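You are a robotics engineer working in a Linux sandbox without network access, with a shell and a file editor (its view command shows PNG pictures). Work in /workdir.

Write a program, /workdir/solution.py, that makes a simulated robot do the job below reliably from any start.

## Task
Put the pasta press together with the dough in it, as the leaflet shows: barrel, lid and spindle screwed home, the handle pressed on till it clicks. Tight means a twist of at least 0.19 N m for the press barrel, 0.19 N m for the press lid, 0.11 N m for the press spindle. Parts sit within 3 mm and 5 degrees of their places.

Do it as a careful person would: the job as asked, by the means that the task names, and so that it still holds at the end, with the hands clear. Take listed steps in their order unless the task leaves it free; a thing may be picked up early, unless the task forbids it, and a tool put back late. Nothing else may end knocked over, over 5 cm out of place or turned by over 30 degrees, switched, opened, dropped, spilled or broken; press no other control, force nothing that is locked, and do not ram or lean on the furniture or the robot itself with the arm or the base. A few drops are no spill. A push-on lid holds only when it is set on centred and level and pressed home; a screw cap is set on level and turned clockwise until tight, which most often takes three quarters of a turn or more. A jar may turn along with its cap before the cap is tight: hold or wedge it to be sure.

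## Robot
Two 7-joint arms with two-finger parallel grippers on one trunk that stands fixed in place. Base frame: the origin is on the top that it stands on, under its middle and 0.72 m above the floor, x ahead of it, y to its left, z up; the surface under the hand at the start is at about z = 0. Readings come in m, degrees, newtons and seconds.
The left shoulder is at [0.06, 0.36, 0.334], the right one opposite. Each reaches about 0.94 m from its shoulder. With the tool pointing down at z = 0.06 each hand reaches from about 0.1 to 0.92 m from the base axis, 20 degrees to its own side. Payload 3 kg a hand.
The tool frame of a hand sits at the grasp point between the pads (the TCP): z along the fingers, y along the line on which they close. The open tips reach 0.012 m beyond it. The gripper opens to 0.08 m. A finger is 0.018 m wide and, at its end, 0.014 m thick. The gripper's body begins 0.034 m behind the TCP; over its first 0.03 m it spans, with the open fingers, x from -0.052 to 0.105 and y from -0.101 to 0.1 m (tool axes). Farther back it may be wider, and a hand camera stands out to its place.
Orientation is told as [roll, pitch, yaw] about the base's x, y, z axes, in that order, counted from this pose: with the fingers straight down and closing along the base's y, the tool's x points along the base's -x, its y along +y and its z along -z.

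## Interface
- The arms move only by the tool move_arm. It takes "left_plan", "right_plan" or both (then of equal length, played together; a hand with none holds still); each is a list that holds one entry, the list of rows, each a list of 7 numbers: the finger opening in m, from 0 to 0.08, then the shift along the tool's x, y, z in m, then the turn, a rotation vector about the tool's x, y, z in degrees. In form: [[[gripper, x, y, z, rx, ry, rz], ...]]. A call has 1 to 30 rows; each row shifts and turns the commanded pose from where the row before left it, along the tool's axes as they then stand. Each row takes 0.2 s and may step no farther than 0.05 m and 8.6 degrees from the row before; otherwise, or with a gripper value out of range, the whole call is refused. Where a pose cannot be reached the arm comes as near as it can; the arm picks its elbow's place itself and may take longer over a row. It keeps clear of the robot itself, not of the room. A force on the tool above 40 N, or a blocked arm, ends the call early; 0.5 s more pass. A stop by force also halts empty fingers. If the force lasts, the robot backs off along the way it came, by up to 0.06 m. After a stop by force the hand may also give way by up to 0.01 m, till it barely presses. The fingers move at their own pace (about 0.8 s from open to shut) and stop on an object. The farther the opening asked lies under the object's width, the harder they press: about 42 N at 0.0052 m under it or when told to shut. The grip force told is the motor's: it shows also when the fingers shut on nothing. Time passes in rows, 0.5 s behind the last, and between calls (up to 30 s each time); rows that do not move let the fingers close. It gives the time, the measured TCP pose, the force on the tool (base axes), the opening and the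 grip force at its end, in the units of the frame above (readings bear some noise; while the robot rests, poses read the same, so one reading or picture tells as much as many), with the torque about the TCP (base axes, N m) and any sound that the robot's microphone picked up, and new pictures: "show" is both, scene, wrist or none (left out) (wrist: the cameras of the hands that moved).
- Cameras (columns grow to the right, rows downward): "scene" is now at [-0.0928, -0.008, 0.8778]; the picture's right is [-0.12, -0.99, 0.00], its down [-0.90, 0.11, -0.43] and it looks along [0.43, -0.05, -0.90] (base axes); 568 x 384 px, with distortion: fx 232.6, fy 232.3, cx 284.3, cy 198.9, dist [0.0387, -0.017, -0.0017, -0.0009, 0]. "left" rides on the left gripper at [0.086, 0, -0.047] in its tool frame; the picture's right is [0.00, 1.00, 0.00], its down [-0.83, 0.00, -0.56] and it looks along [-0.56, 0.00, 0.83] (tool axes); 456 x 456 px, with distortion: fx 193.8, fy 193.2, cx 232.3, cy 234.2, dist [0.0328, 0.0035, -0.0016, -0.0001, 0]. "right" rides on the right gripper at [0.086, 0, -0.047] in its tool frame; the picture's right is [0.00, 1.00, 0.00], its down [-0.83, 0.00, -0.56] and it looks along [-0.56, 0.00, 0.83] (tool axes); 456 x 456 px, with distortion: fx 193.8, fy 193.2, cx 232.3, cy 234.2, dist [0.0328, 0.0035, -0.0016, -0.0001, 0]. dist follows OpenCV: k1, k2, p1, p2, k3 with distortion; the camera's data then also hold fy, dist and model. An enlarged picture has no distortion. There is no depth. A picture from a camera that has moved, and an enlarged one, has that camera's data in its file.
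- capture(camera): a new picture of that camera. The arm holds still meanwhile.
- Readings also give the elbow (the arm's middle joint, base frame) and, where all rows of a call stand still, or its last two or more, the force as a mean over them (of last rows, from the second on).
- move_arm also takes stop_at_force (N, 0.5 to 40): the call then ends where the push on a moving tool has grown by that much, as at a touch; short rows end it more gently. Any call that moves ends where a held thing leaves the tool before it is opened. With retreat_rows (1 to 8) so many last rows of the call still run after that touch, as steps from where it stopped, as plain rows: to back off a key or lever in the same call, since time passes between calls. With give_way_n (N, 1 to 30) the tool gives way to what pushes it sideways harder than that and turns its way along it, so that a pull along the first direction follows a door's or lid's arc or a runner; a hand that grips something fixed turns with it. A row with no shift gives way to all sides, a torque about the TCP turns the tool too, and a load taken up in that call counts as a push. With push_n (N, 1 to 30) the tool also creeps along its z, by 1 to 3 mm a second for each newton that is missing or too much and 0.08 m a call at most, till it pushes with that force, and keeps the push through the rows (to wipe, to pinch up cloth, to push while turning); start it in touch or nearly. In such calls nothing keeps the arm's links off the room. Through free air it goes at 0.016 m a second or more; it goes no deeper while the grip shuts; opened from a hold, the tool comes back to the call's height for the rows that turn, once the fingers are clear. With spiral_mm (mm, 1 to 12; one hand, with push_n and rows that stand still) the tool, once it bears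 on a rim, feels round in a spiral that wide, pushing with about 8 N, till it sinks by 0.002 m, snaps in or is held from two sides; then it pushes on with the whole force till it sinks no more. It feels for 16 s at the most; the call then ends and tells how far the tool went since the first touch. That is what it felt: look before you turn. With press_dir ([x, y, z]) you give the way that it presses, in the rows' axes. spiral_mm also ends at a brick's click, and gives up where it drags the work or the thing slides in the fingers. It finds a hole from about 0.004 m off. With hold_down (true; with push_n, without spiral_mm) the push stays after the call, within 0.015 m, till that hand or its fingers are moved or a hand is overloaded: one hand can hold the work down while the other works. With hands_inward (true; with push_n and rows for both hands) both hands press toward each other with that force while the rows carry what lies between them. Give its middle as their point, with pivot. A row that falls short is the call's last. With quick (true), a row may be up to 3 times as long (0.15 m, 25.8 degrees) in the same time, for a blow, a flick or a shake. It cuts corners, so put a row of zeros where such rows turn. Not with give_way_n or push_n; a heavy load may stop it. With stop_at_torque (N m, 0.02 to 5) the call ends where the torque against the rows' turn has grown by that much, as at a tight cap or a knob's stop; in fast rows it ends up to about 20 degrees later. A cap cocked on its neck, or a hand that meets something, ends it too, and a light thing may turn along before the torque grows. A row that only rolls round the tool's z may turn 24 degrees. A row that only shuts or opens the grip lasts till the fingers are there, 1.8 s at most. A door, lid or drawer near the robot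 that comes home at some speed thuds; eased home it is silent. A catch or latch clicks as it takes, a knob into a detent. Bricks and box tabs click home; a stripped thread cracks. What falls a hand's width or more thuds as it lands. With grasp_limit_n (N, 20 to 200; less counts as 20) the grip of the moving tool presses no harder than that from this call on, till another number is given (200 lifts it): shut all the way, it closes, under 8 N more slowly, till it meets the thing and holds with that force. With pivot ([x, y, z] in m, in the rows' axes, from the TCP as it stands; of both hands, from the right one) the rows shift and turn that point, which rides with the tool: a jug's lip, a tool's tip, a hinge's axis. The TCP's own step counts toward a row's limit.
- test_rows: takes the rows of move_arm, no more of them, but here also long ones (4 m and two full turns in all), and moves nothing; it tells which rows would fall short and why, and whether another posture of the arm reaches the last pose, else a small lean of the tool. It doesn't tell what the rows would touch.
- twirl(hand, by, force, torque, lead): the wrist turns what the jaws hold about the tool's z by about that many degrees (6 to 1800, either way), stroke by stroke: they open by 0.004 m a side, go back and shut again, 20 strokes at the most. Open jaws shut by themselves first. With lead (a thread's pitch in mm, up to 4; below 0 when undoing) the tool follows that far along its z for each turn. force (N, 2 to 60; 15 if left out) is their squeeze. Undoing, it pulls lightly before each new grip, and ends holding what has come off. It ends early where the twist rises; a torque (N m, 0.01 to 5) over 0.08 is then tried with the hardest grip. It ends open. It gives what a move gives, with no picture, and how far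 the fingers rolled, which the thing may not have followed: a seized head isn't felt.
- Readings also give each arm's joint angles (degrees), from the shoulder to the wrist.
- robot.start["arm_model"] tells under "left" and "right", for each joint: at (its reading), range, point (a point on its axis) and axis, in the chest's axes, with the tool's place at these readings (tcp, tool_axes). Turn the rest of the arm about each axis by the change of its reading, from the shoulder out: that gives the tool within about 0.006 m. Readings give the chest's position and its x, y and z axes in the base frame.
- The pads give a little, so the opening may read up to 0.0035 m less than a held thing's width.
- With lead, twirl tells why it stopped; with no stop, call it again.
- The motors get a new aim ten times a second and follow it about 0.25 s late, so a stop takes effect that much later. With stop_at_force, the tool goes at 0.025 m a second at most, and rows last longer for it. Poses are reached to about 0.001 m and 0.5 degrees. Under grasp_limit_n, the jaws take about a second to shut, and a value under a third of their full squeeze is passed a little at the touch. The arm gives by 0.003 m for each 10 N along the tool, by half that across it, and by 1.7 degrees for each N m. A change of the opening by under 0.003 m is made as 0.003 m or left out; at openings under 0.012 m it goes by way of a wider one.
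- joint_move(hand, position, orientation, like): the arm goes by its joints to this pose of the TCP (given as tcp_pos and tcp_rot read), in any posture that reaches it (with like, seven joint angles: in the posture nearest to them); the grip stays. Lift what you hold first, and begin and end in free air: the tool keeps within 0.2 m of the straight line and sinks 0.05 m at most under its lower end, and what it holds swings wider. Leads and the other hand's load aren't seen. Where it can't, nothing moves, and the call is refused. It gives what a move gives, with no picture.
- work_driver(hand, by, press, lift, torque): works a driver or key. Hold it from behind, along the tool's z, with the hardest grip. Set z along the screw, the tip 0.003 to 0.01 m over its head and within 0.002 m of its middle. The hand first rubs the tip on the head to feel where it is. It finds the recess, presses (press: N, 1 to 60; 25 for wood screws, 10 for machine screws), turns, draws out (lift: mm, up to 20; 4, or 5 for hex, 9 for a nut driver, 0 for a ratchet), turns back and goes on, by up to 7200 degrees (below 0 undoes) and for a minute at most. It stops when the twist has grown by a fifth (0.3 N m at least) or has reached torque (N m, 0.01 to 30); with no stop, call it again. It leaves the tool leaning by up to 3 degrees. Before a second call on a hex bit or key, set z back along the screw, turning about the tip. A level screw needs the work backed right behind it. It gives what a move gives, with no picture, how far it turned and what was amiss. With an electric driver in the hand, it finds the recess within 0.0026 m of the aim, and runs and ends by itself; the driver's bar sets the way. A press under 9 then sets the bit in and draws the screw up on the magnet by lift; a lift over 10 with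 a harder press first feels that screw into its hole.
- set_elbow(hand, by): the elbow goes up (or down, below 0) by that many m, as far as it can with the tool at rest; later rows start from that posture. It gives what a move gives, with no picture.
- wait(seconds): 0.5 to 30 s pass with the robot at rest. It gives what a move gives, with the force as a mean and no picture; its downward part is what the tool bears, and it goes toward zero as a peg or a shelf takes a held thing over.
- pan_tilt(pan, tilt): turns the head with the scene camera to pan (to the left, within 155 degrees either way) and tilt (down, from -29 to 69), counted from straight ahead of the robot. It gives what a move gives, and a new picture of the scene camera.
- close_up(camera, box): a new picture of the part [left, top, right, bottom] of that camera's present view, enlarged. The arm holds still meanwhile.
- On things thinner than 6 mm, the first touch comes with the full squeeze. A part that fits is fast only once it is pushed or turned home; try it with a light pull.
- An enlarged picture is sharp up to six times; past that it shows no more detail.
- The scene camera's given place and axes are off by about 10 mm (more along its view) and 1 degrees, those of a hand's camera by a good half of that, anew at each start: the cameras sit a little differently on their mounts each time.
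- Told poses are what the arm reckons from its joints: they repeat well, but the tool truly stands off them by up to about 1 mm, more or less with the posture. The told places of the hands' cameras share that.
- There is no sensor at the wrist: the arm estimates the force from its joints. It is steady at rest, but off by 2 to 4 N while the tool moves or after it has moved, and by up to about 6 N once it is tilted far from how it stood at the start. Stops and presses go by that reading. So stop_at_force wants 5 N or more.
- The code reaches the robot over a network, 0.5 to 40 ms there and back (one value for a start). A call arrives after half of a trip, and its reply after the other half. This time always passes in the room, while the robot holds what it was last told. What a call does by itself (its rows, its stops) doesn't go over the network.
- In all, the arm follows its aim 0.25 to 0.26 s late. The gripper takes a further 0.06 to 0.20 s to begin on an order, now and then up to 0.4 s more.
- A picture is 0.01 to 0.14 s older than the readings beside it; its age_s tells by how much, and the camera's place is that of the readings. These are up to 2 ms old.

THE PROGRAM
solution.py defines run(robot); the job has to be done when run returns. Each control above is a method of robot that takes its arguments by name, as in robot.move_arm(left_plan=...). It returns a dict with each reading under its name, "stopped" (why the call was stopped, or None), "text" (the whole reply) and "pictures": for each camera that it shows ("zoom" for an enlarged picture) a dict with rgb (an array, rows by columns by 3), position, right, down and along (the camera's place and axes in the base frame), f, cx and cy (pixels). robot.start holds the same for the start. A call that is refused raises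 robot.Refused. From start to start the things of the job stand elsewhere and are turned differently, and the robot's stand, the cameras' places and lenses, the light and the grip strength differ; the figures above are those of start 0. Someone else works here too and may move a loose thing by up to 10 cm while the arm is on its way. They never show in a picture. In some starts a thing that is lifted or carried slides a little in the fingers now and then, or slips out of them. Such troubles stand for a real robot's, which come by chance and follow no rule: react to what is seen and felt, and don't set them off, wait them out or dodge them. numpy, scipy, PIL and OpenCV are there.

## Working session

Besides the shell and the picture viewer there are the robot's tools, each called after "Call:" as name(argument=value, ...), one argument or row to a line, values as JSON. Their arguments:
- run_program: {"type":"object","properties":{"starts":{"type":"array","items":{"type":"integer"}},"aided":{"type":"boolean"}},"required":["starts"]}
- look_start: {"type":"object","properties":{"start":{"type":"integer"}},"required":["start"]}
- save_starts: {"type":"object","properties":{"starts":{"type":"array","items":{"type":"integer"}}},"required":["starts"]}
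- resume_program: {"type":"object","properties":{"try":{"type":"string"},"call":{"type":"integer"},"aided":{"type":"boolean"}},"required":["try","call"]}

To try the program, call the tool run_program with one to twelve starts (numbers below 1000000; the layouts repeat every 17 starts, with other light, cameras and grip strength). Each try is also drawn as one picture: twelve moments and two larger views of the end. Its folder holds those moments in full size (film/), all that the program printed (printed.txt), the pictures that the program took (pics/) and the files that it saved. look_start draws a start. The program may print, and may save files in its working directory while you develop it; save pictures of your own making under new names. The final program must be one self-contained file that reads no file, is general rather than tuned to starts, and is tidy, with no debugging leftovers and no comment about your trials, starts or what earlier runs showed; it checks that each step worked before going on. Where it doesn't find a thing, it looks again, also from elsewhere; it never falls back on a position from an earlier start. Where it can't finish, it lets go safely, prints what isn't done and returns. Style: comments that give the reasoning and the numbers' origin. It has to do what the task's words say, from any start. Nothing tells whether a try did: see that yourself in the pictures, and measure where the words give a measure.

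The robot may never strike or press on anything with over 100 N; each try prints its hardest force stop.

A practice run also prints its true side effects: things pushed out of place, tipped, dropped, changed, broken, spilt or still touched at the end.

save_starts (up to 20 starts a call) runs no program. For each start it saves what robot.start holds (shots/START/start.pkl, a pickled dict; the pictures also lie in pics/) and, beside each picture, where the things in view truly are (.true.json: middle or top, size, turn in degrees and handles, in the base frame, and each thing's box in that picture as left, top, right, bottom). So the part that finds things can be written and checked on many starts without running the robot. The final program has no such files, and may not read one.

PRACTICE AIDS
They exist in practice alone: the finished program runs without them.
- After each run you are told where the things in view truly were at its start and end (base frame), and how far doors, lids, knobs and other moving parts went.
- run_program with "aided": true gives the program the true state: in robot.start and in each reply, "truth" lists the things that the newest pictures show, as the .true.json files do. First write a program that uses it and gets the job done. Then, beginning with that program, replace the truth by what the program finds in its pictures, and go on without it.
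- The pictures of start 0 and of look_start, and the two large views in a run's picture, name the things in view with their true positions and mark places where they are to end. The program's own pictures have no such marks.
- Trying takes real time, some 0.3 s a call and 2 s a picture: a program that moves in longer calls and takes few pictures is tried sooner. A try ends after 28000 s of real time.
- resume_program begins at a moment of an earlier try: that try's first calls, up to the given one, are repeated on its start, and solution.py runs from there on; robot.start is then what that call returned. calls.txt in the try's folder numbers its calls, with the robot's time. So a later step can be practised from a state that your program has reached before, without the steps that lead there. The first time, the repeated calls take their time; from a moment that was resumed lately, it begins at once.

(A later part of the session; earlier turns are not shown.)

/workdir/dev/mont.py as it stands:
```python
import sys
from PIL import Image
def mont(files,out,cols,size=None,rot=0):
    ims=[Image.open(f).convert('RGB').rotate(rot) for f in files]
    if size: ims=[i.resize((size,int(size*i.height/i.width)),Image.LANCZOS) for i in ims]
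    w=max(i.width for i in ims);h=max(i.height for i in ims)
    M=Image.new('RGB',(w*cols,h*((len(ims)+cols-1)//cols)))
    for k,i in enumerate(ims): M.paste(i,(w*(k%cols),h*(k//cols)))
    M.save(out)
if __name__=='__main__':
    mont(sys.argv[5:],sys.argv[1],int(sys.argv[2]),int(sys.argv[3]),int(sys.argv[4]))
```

View /tmp/a.png

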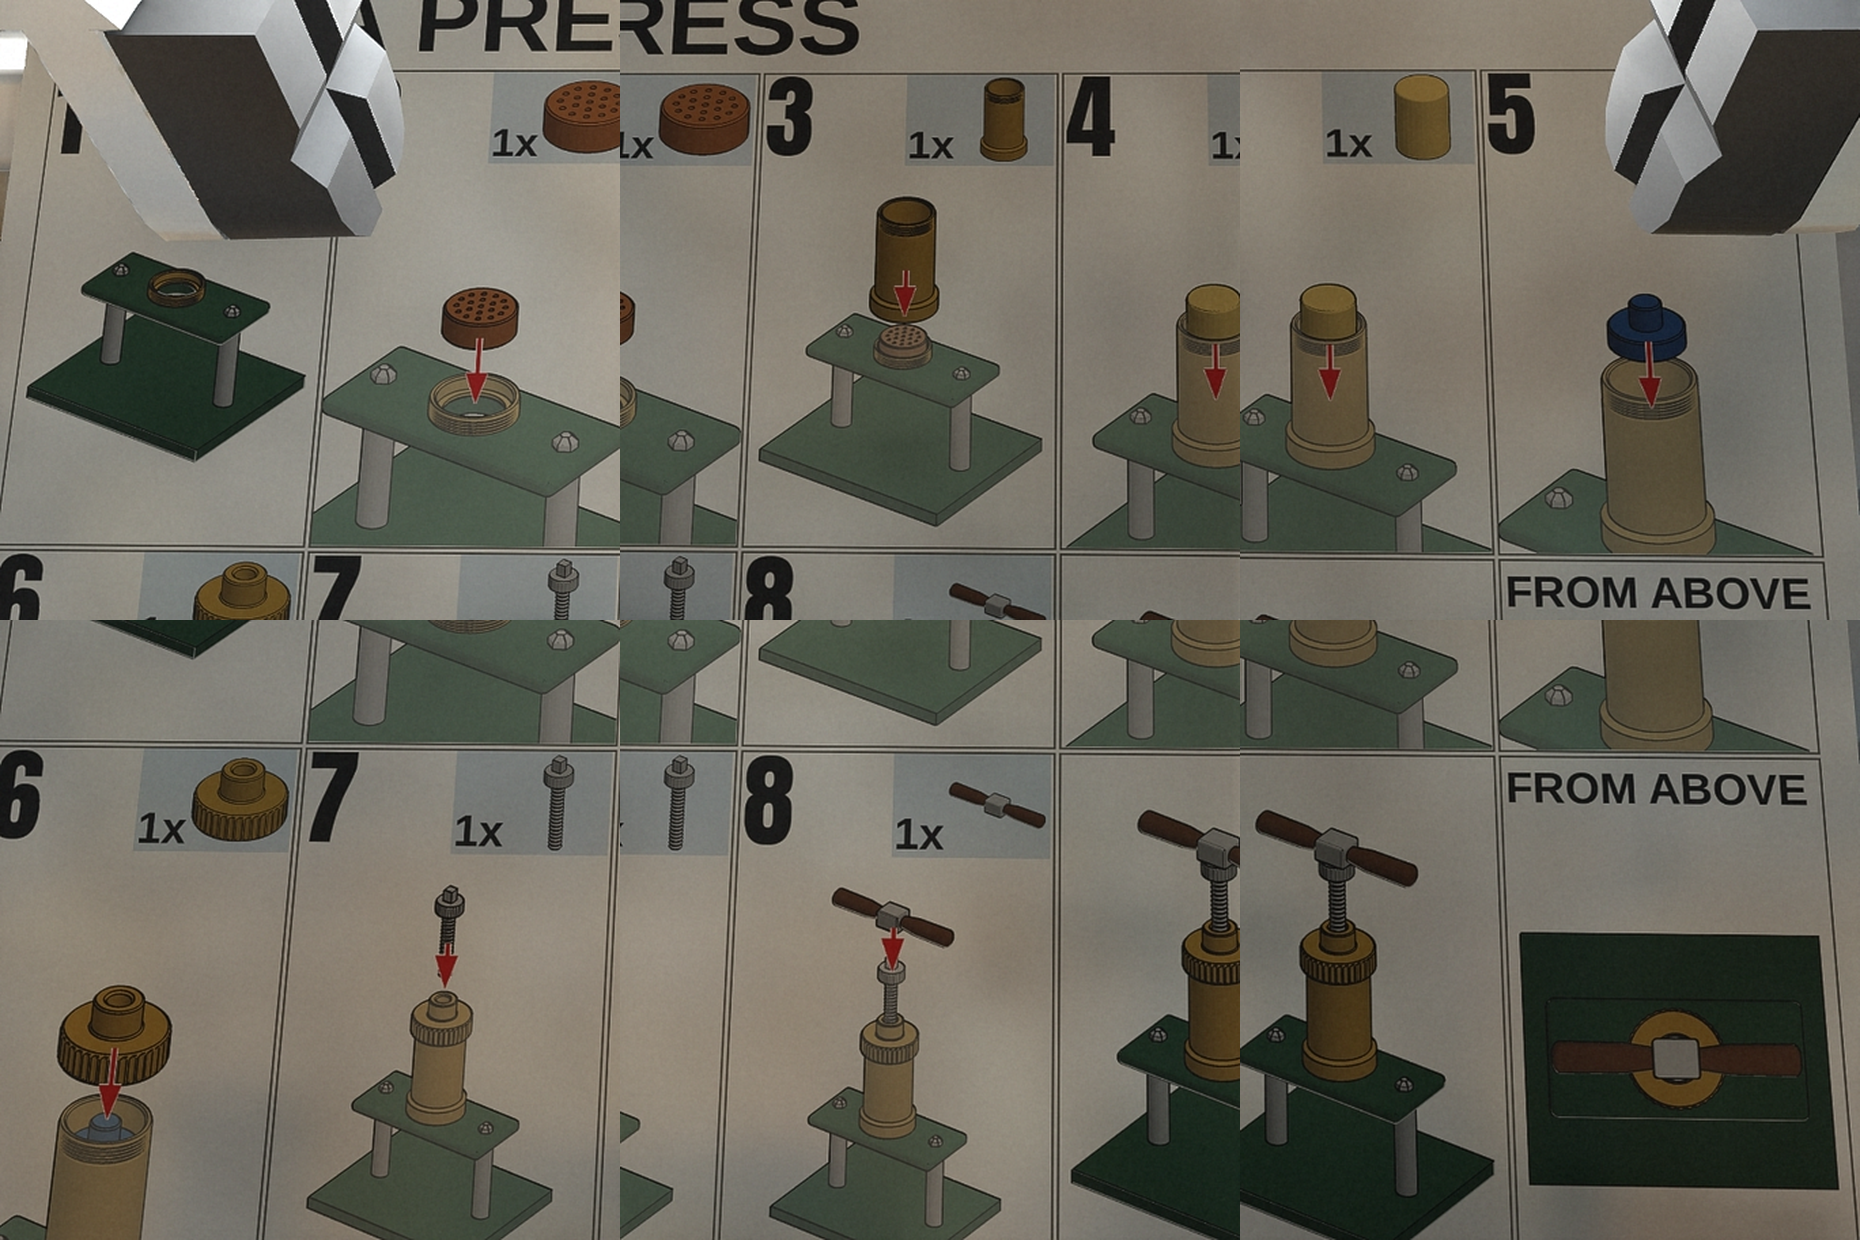

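View /tmp/b.png

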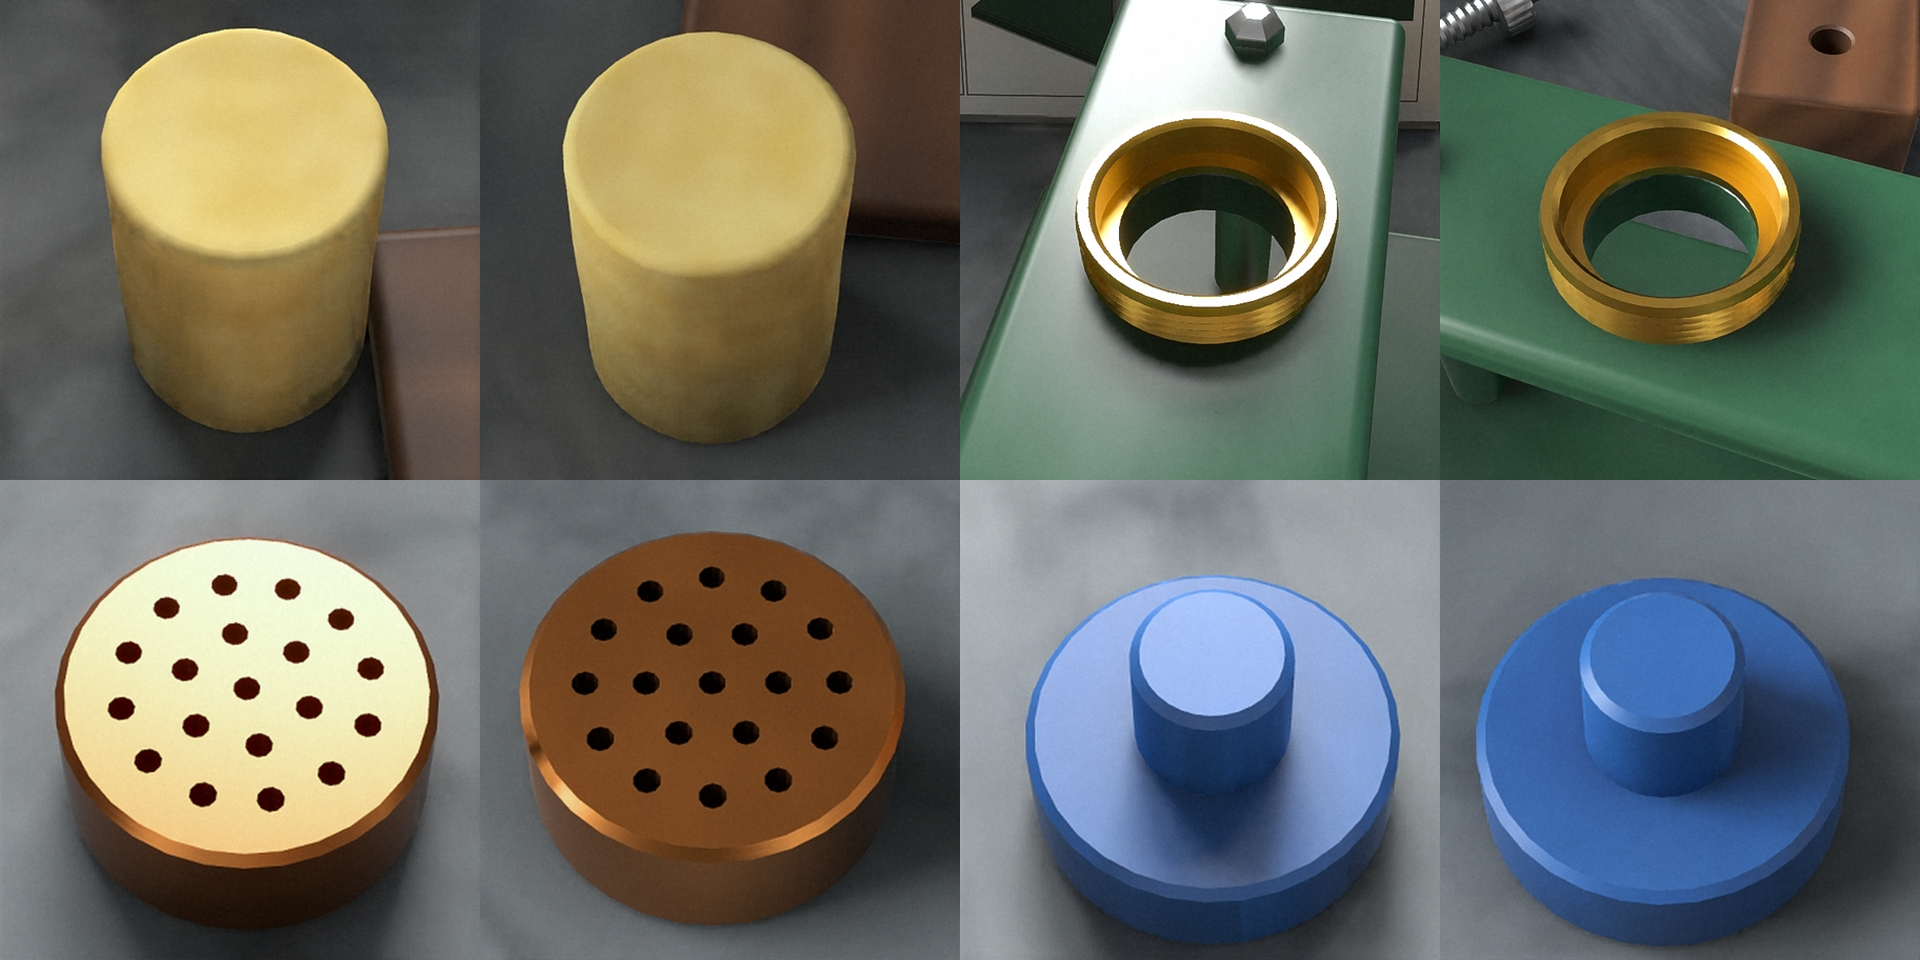

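View /tmp/c.png

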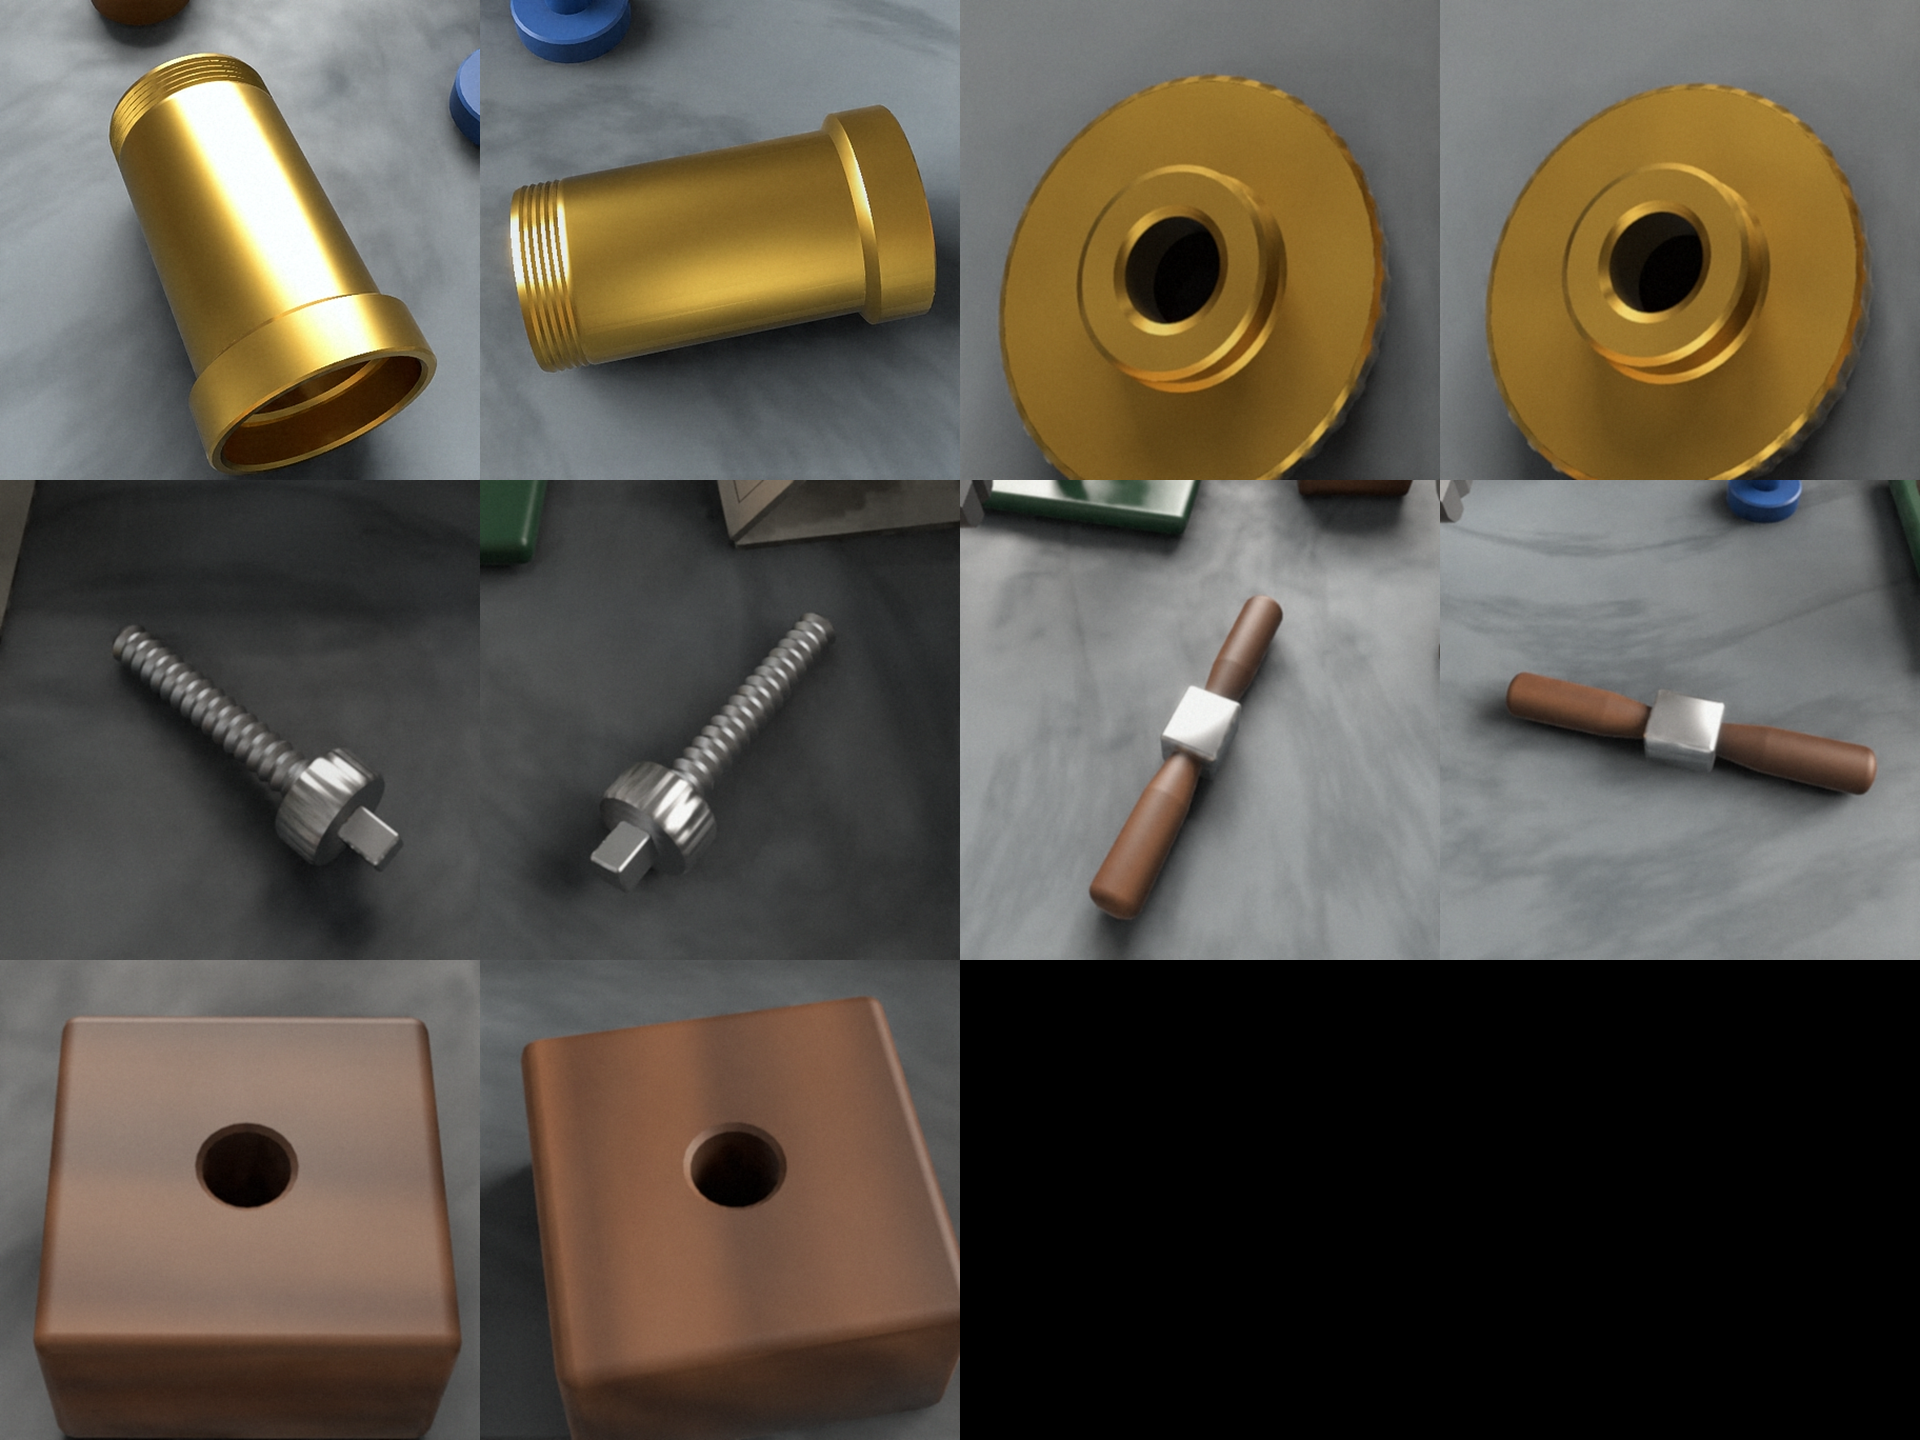

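View /workdir/runs/003_start0/film.png

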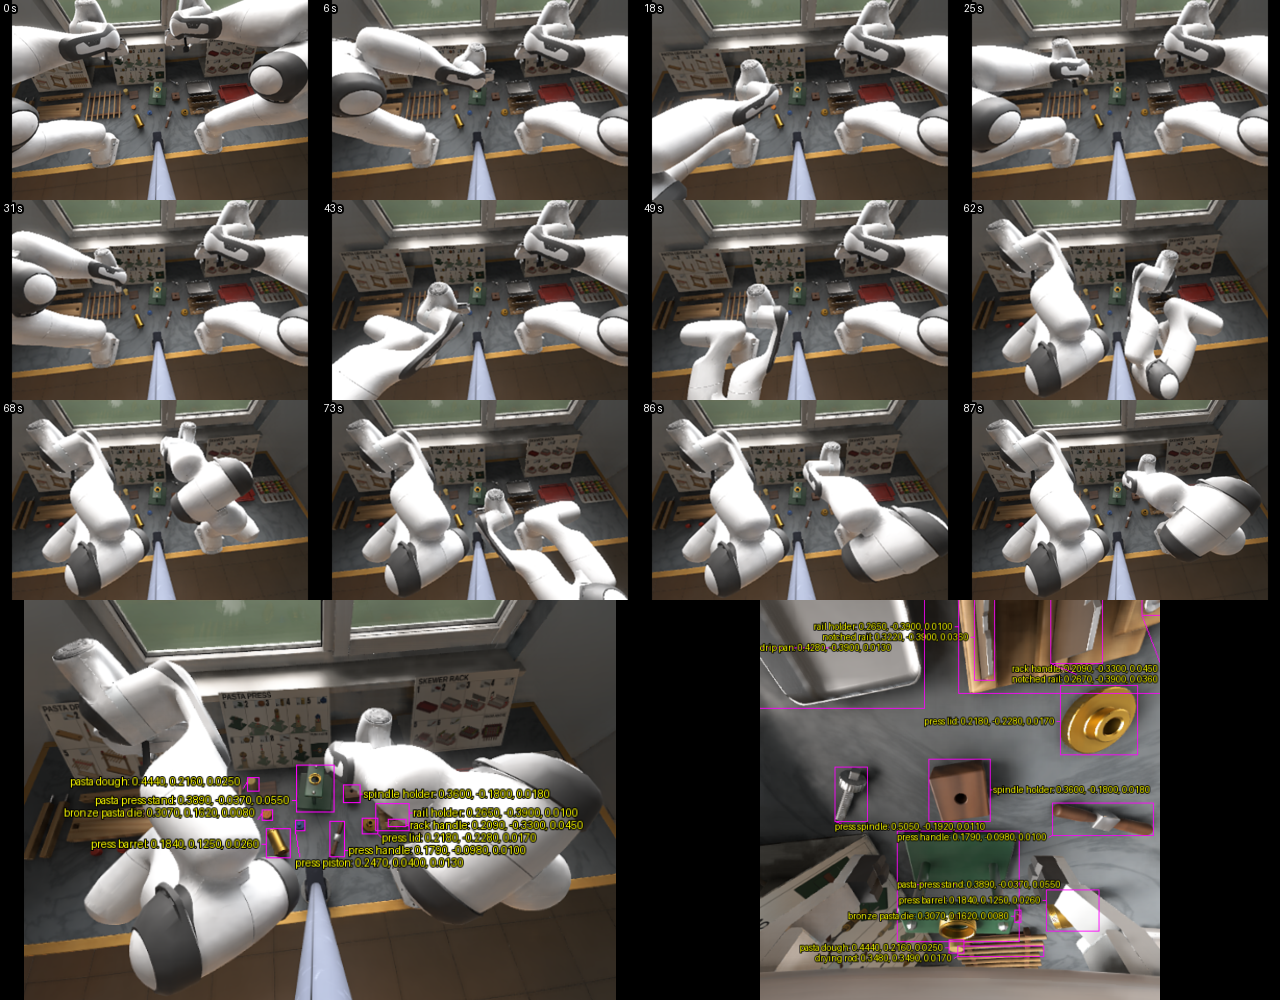

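```bash
cd /workdir; cat > dev/xp.py <<'E'
import numpy as np, pickle
from scipy.spatial.transform import Rotation as Rot
from PIL import Image
R0=np.diag([-1.,1,-1])
E=lambda r,p,y:Rot.from_euler('xyz',[r,p,y],degrees=True).as_matrix()@R0
class X:
    def __init__(s,robot): s.robot=robot;s.r=robot.start;s.log=[]
    def pose(s,h):
        r=s.r; return np.array(r[h+'_tcp_pos']), E(*r[h+'_tcp_rot'])
    def rows(s,h,p,R,g):
        p0,Ra=s.pose(h); p=np.array(p)
        rv=Rot.from_matrix(Ra.T@R).as_rotvec()
        n=int(max(np.linalg.norm(p-p0)/0.04,np.degrees(np.linalg.norm(rv))/8,0))+1
        rows=[];Rc=Ra
        for i in range(n):
            rows.append([float(x) for x in [g,*(Rc.T@(p-p0)/n),*np.degrees(rv/n)]]);Rc=Rc@Rot.from_rotvec(rv/n).as_matrix()
        return rows
    def mv(s,h,rows,**k):
        s.r=s.robot.move_arm(**{h+'_plan':[rows]},**k);return s.r
    def show(s,h,tag=''):
        r=s.r;print(tag,h,r['t'],r[h+'_tcp_pos'],r[h+'_tcp_rot'],r[h+'_joint angles'],'F',r[h+'_ft_force'],'T',r[h+'_wrist_torque'],'w',r[h+'_gripper_width'],r[h+'_gripper_force'],r['stopped'])
    def go(s,h,p,R,g=0.08,**k):
        rows=s.rows(h,p,R,g)
        for i in range(0,len(rows),30): s.mv(h,rows[i:i+30],**k)
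        s.show(h,np.round(p,4))
    def zoom(s,cam,X,rad,name):
        pic=s.robot.capture(camera=cam)['pictures'][cam]
        d=np.array(X)-pic['position'];z=d@pic['along']
        u,v=pic['cx']+pic['f']*(d@pic['right'])/z,pic['cy']+pic['f']*(d@pic['down'])/z;w=rad*pic['f']/z
        r=s.robot.close_up(camera=cam,box=[int(max(0,u-w)),int(max(0,v-w)),int(min(455,u+w)),int(min(455,v+w))])
        z=r['pictures']['zoom'];Image.fromarray(z['rgb']).save(name+'.png');s.log.append((name,cam,s.r,pic,z));return z
    def cap(s,cam,name):
        pic=s.robot.capture(camera=cam)['pictures'][cam];Image.fromarray(pic['rgb']).save(name+'.png');s.log.append((name,cam,s.r,pic,None));return pic
E
cat dev/xp.py > solution.py; cat >> solution.py <<'E'
def run(robot):
    x=X(robot)
    h='left'
    x.show(h)
    for d in [0,0,0.0005,0.0005,0.0005,0.0005,-0.0005,-0.0005,0.002,-0.002,0.02,-0.02,0.02,-0.02]:
        x.mv(h,[[0.08,d,0,0,0,0,0]]);x.show(h,d)
    for d in [0.3,0.3,0.3,-0.3,2,-2]:
        x.mv(h,[[0.08,0,0,0,d,0,0]]);x.show(h,('rot',d))
    print(x.r['text'])
    print(robot.test_rows(left_plan=[[[0.08,0,0,0.1,0,0,0]]]))
    print(robot.test_rows(left_plan=[[[0.08,0.4,-0.17,0.0,0,0,0],[0.08,0.0,0,0.33,0,0,0]]]))
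    print(robot.test_rows(right_plan=[[[0.08,0.3,-0.03,0.0,0,0,0],[0.08,0.0,0,0.33,0,0,0]]]))
    p,R=x.pose(h);q=x.r['left_joint angles']
    for like in [[40,-25,-20,136,-10,63,17],[-30,-25,45,136,20,63,17],q]:
        try:
            x.r=robot.joint_move(hand=h,position=[0.45,0.21,0.35],orientation=[0,0,0],like=like);x.show(h,like)
        except robot.Refused as e: print('refused',e)
        x.mv(h,[[0.08,0,0,0.02,0,0,0]]*2);x.show(h)
        x.mv(h,[[0.08,0,0,-0.02,0,0,0]]*2);x.show(h)
    print(x.r['text'])
    x.go('left',[0.35,0.12,0.3],E(0,0,0))
    x.go('left',[0.35,0.12,0.3],E(0,15,-140))
    x.cap('left','pole0')
    x.go('left',[0.45,0.05,0.4],E(0,40,-170))
    x.cap('left','pole1')
    x.go('left',[0.42,0.1,0.3],E(0,0,-90))
    x.go('right',[0.42,-0.14,0.25],E(0,0,0))
    x.cap('left','hand0')
    x.zoom('left',[0.42,-0.14,0.27],0.12,'hand1')
    x.zoom('left',[0.42,-0.14+0.04,0.25],0.03,'hand2')
    x.go('right',[0.42,-0.14,0.25],E(0,0,60))
    x.zoom('left',[0.42,-0.14,0.27],0.12,'hand3')
    x.zoom('left',[0.42,-0.14,0.25],0.06,'hand4')
    p,R=x.pose('left')
    x.zoom('left',p,0.06,'own0')
    x.mv('left',[[0.03,0,0,0,0,0,0]]);x.show('left')
    x.zoom('left',p,0.035,'own1')
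    x.mv('left',[[0.0,0,0,0,0,0,0]]);x.show('left')
    x.zoom('left',p,0.025,'own2')
    pickle.dump(x.log,open('log.pkl','wb'))
E
```

```text
(no output)
```

Call:
run_program(
  starts=[0],
)

```text
start 0: the program ran to its end; ended at 42 s after 57 calls; force stops 0; side effects: none; picture: runs/004_start0/film.png
truly, at the start (base frame, m): pasta press stand middle [0.389, -0.037, 0.055], turned -11.0 degrees; bronze pasta die middle [0.307, 0.162, 0.008], turned 10.0 degrees; pasta dough middle [0.444, 0.216, 0.025], turned -94.0 degrees; press piston middle [0.247, 0.04, 0.013], turned 76.0 degrees; press barrel middle [0.184, 0.125, 0.026], turned 20.0 degrees; press lid middle [0.218, -0.228, 0.017], turned 100.0 degrees; press spindle middle [0.505, -0.192, 0.011], turned 117.0 degrees; press handle middle [0.179, -0.098, 0.01], turned 156.0 degrees; pasta press leaflet middle [0.643, 0.084, 0.118], turned -92.0 degrees; dough board middle [0.42, 0.16, 0.005], turned -86.0 degrees; drying rod middle [0.345, 0.269, 0.017], turned -90.0 degrees; drying rod middle [0.35, 0.309, 0.017], turned -90.0 degrees; spindle holder middle [0.36, -0.18, 0.018], turned -90.0 degrees; drying rod middle [0.348, 0.349, 0.017], turned -90.0 degrees; drying rod middle [0.355, 0.389, 0.017], turned -90.0 degrees; rod rest middle [0.35, 0.388, 0.01], turned -90.0 degrees
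truly, at the end (base frame, m): pasta press stand middle [0.389, -0.037, 0.055], turned -11.0 degrees; bronze pasta die middle [0.307, 0.162, 0.008], turned 10.0 degrees; pasta dough middle [0.444, 0.216, 0.025], turned -94.0 degrees; press piston middle [0.247, 0.04, 0.013], turned 76.0 degrees; press barrel middle [0.184, 0.125, 0.026], turned 20.0 degrees; press lid middle [0.218, -0.228, 0.017], turned 100.0 degrees; press spindle middle [0.505, -0.192, 0.011], turned 117.0 degrees; press handle middle [0.179, -0.098, 0.01], turned 156.0 degrees; spindle holder middle [0.36, -0.18, 0.018], turned -90.0 degrees; dough board middle [0.42, 0.16, 0.005], turned -86.0 degrees; pasta press leaflet middle [0.643, 0.084, 0.118], turned -92.0 degrees; drying rod middle [0.345, 0.269, 0.017], turned -90.0 degrees; rack handle middle [0.209, -0.33, 0.045], turned 0.0 degrees; notched rail middle [0.322, -0.39, 0.036], turned -90.0 degrees; drip pan middle [0.428, -0.39, 0.013], turned -90.0 degrees; drying rod middle [0.35, 0.309, 0.017], turned -90.0 degrees
 0.8, -0.5] T [-0.01, 0.04, -0.1] w 0.08 0.1 None
 left 24.1 [0.4499, 0.21, 0.3092] [-0.1, -0.1, 0.0] [9.9, -21.5, 10.6, 144.5, 4.8, 56.6, 17.2] F [-0.5, 1.0, -1.9] T [0.07, -0.07, 0.08] w 0.08 0.1 None
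 left 25.0 [0.45, 0.2102, 0.3504] [-0.2, -0.2, 0.0] [9.9, -24.0, 10.2, 140.4, 4.7, 63.1, 17.1] F [-0.4, 2.1, -2.4] T [-0.22, -0.23, -0.1] w 0.08 0.0 None
t: 25.0
left_tcp_pos: [0.45, 0.2102, 0.3504]
left_tcp_rot: [-0.2, -0.2, 0.0]
left_ft_force: [-0.4, 2.1, -2.4]
left_wrist_torque: [-0.22, -0.23, -0.1]
left_gripper_width: 0.08
left_gripper_force: 0.0
left_joint angles: [9.9, -24.0, 10.2, 140.4, 4.7, 63.1, 17.1]
left_elbow: [0.0042, 0.3552, 0.6562]
right_tcp_pos: [0.5163, -0.2004, 0.3552]
right_tcp_rot: [0.0, 0.0, 0.0]
right_ft_force: [-0.5, -0.3, 0.5]
right_wrist_torque: [0.01, -0.14, 0.08]
right_gripper_width: 0.08
right_gripper_force: 0.1
right_joint angles: [13.6, -12.0, 5.4, 128.5, 1.3, 63.4, 18.3]
right_elbow: [0.072, -0.3489, 0.66]
left joints allow a turn about the tool's z of: [280.0, -150.0]
chest position: [0.0002, 0.0001, 0.3339]
chest axes: [[1.0, 0.0, 0.0], [0.0, 1.0, 0.0], [0.0, 0.0, 1.0]]
head pan, tilt: [-6.8, 64.6]
[0.35 0.12 0.3 ] left 26.3 [0.3499, 0.1205, 0.2999] [0.1, 0.2, 0.1] [18.3, -30.0, 20.7, 151.6, 12.1, 57.6, 29.9] F [0.2, 3.5, -1.1] T [-0.18, 0.13, 0.04] w 0.08 0.0 None
[0.35 0.12 0.3 ] left 30.4 [0.3501, 0.12, 0.2999] [-0.3, 15.3, -140.4] [39.9, -28.8, 5.5, 153.2, -15.4, 55.2, -86.8] F [0.6, 1.0, 0.2] T [-0.06, 0.01, -0.07] w 0.08 0.0 None
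[0.45 0.05 0.4 ] left 32.0 [0.4506, 0.0502, 0.4] [0.0, 39.8, -170.0] [35.6, -21.2, 9.6, 139.0, -41.8, 45.3, -98.9] F [1.1, 0.3, -1.3] T [-0.07, -0.17, -0.09] w 0.08 0.0 None
[0.42 0.1  0.3 ] left 34.8 [0.4195, 0.1004, 0.2999] [0.2, -0.2, -89.7] [31.4, -15.9, 4.3, 141.1, 1.6, 54.5, -55.1] F [0.4, -0.6, -1.0] T [0.12, -0.12, 0.0] w 0.08 0.2 None
[ 0.42 -0.14  0.25] right 36.3 [0.4201, -0.1399, 0.2502] [0.0, -0.1, 0.0] [18.9, -15.4, 12.7, 148.3, 4.5, 46.7, 28.0] F [-1.3, 1.3, 1.0] T [-0.18, -0.18, 0.07] w 0.08 0.1 None
[ 0.42 -0.14  0.25] right 38.8 [0.4202, -0.14, 0.2499] [0.0, 0.0, 60.1] [26.1, -15.0, 5.4, 148.3, 1.9, 46.7, -30.2] F [0.1, -0.1, 2.3] T [-0.01, 0.02, 0.05] w 0.08 0.2 None
 left 40.4 [0.4196, 0.1, 0.2997] [0.2, -0.2, -89.9] [31.4, -15.8, 4.3, 141.0, 1.5, 54.5, -55.2] F [0.5, -0.4, -1.1] T [0.08, -0.14, -0.02] w 0.0296 0.1 None
 left 41.6 [0.4196, 0.1, 0.2997] [0.2, -0.2, -89.9] [31.4, -15.8, 4.3, 141.0, 1.5, 54.5, -55.2] F [0.4, -0.4, -1.1] T [0.08, -0.14, -0.02] w 0.0 31.8 None
```

```bash
cd /workdir; d=runs/004_start0; head -62 $d/printed.txt | grep -vE "^(left_|right_|chest|head)" | cut -c1-600 | sed 's/ F \[.*//' ; python3 dev/mont.py /tmp/a.png 4 480 180 $d/pole?.png $d/hand?.png $d/own?.png
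```

```text
 left 0.0 [0.4697, 0.2114, 0.3544] [-0.1, -0.1, 0.2] [9.6, -20.7, 9.5, 136.9, 3.8, 63.5, 17.0]
0 left 1.2 [0.4697, 0.2114, 0.3544] [-0.1, -0.1, 0.2] [9.6, -20.7, 9.5, 136.9, 3.8, 63.5, 17.0]
0 left 1.9 [0.4697, 0.2114, 0.3544] [-0.1, -0.1, 0.2] [9.6, -20.7, 9.5, 136.9, 3.8, 63.5, 17.0]
0.0005 left 2.6 [0.4697, 0.2114, 0.3544] [-0.1, -0.1, 0.2] [9.6, -20.7, 9.5, 136.9, 3.8, 63.5, 17.0]
0.0005 left 3.3 [0.4686, 0.2114, 0.3543] [-0.1, -0.1, 0.2] [9.6, -20.9, 9.5, 137.1, 3.9, 63.5, 17.0]
0.0005 left 4.0 [0.4686, 0.2114, 0.3542] [-0.1, -0.1, 0.2] [9.6, -20.9, 9.5, 137.1, 3.9, 63.5, 17.0]
0.0005 left 4.7 [0.4676, 0.2115, 0.3542] [-0.1, -0.1, 0.2] [9.7, -21.1, 9.5, 137.3, 3.9, 63.5, 17.0]
-0.0005 left 5.4 [0.4676, 0.2115, 0.3542] [-0.1, -0.1, 0.2] [9.7, -21.1, 9.5, 137.3, 3.9, 63.5, 17.0]
-0.0005 left 6.1 [0.4688, 0.2114, 0.3543] [-0.1, -0.1, 0.2] [9.6, -20.9, 9.5, 137.1, 3.8, 63.5, 17.0]
0.002 left 6.8 [0.4665, 0.2116, 0.3543] [-0.1, -0.1, 0.2] [9.7, -21.3, 9.5, 137.5, 3.9, 63.5, 17.0]
-0.002 left 7.5 [0.4687, 0.2114, 0.3544] [-0.1, -0.1, 0.2] [9.6, -20.9, 9.5, 137.1, 3.8, 63.5, 17.0]
0.02 left 8.2 [0.4487, 0.2114, 0.3545] [-0.1, -0.2, 0.2] [10.2, -24.5, 9.8, 140.2, 4.6, 63.8, 17.3]
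-0.02 left 8.9 [0.469, 0.2114, 0.3538] [-0.1, 0.0, 0.2] [9.6, -20.8, 9.5, 137.0, 3.8, 63.5, 17.0]
0.02 left 9.7 [0.4485, 0.2112, 0.3539] [-0.1, -0.2, 0.2] [10.2, -24.4, 9.8, 140.2, 4.6, 63.8, 17.3]
-0.02 left 10.4 [0.4685, 0.2113, 0.3545] [-0.1, 0.0, 0.2] [9.6, -20.9, 9.5, 137.1, 3.9, 63.6, 17.0]
('rot', 0.3) left 11.1 [0.469, 0.2111, 0.354] [-0.1, -0.1, 0.2] [9.6, -20.8, 9.6, 137.1, 3.9, 63.4, 17.0]
('rot', 0.3) left 11.8 [0.469, 0.2112, 0.354] [-0.6, 0.0, 0.2] [9.7, -20.9, 9.3, 137.2, 4.3, 63.3, 16.6]
('rot', 0.3) left 12.5 [0.469, 0.2112, 0.354] [-1.1, 0.0, 0.1] [9.7, -20.9, 9.1, 137.3, 4.8, 63.2, 16.2]
('rot', -0.3) left 13.2 [0.469, 0.2113, 0.354] [-0.6, -0.1, 0.2] [9.7, -20.9, 9.3, 137.2, 4.3, 63.3, 16.6]
('rot', 2) left 13.9 [0.469, 0.2111, 0.3545] [-2.7, -0.3, 0.2] [10.0, -21.4, 8.4, 137.8, 6.2, 62.4, 15.2]
('rot', -2) left 14.6 [0.4692, 0.2116, 0.3551] [-0.8, -0.1, 0.1] [9.7, -21.0, 9.2, 137.1, 4.5, 63.4, 16.4]
t: 14.6
left joints allow a turn about the tool's z of: [280.0, -110.0]
{'stopped': None, 'text': 'every row is in reach', 'every row is in reach': '', 'pictures': {}}
{'stopped': None, 'text': "left hand would fall short: row 2 (row 2: the arm would meet the robot's body; short by 0.015 m and 0.0 degrees; no clear posture reaches the last pose from here; it does with the tool turned by [-15.0, 0.0, 0.0] degrees about the base axes)", 'left hand would fall short': "row 2 (row 2: the arm would meet the robot's body; short by 0.015 m and 0.0 degrees; no clear posture reaches the last pose from here; it does with the tool turned by [-15.0, 0.0, 0.0] degrees about the base axes)", 'pictures': {}}
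{'stopped': None, 'text': "right hand would fall short: row 2 (row 2: the arm would meet the robot's body; short by 0.259 m and 0.0 degrees; another posture of the arm reaches the last pose)", 'right hand would fall short': "row 2 (row 2: the arm would meet the robot's body; short by 0.259 m and 0.0 degrees; another posture of the arm reaches the last pose)", 'pictures': {}}
[40, -25, -20, 136, -10, 63, 17] left 15.9 [0.4496, 0.2099, 0.3505] [-0.3, -0.1, 0.1] [32.2, -24.0, -10.3, 140.3, -4.4, 63.2, 24.9]
 left 16.8 [0.4505, 0.2104, 0.3098] [-0.3, 0.0, 0.2] [31.8, -21.4, -10.5, 144.4, -4.3, 56.7, 24.5]
 left 17.7 [0.4497, 0.21, 0.35] [-0.3, -0.1, 0.1] [31.5, -24.0, -9.7, 140.4, -4.1, 63.0, 24.7]
[-30, -25, 45, 136, 20, 63, 17] left 19.9 [0.4496, 0.2101, 0.3499] [-0.1, 0.0, -0.1] [-18.8, -29.4, 35.9, 139.8, 18.5, 65.8, 5.6]
 left 20.8 [0.4501, 0.2101, 0.3096] [-0.1, 0.0, 0.0] [-18.7, -26.6, 37.6, 143.7, 18.6, 59.2, 6.1]
 left 21.7 [0.4498, 0.2098, 0.3501] [-0.1, -0.1, -0.1] [-18.0, -29.1, 35.2, 139.8, 18.1, 65.7, 6.0]
[9.7, -21.0, 9.2, 137.1, 4.5, 63.4, 16.4] left 23.2 [0.4497, 0.2101, 0.35] [-0.2, -0.2, 0.0] [10.0, -24.0, 10.1, 140.5, 4.7, 63.1, 17.1]
 left 24.1 [0.4499, 0.21, 0.3092] [-0.1, -0.1, 0.0] [9.9, -21.5, 10.6, 144.5, 4.8, 56.6, 17.2]
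 left 25.0 [0.45, 0.2102, 0.3504] [-0.2, -0.2, 0.0] [9.9, -24.0, 10.2, 140.4, 4.7, 63.1, 17.1]
t: 25.0
```

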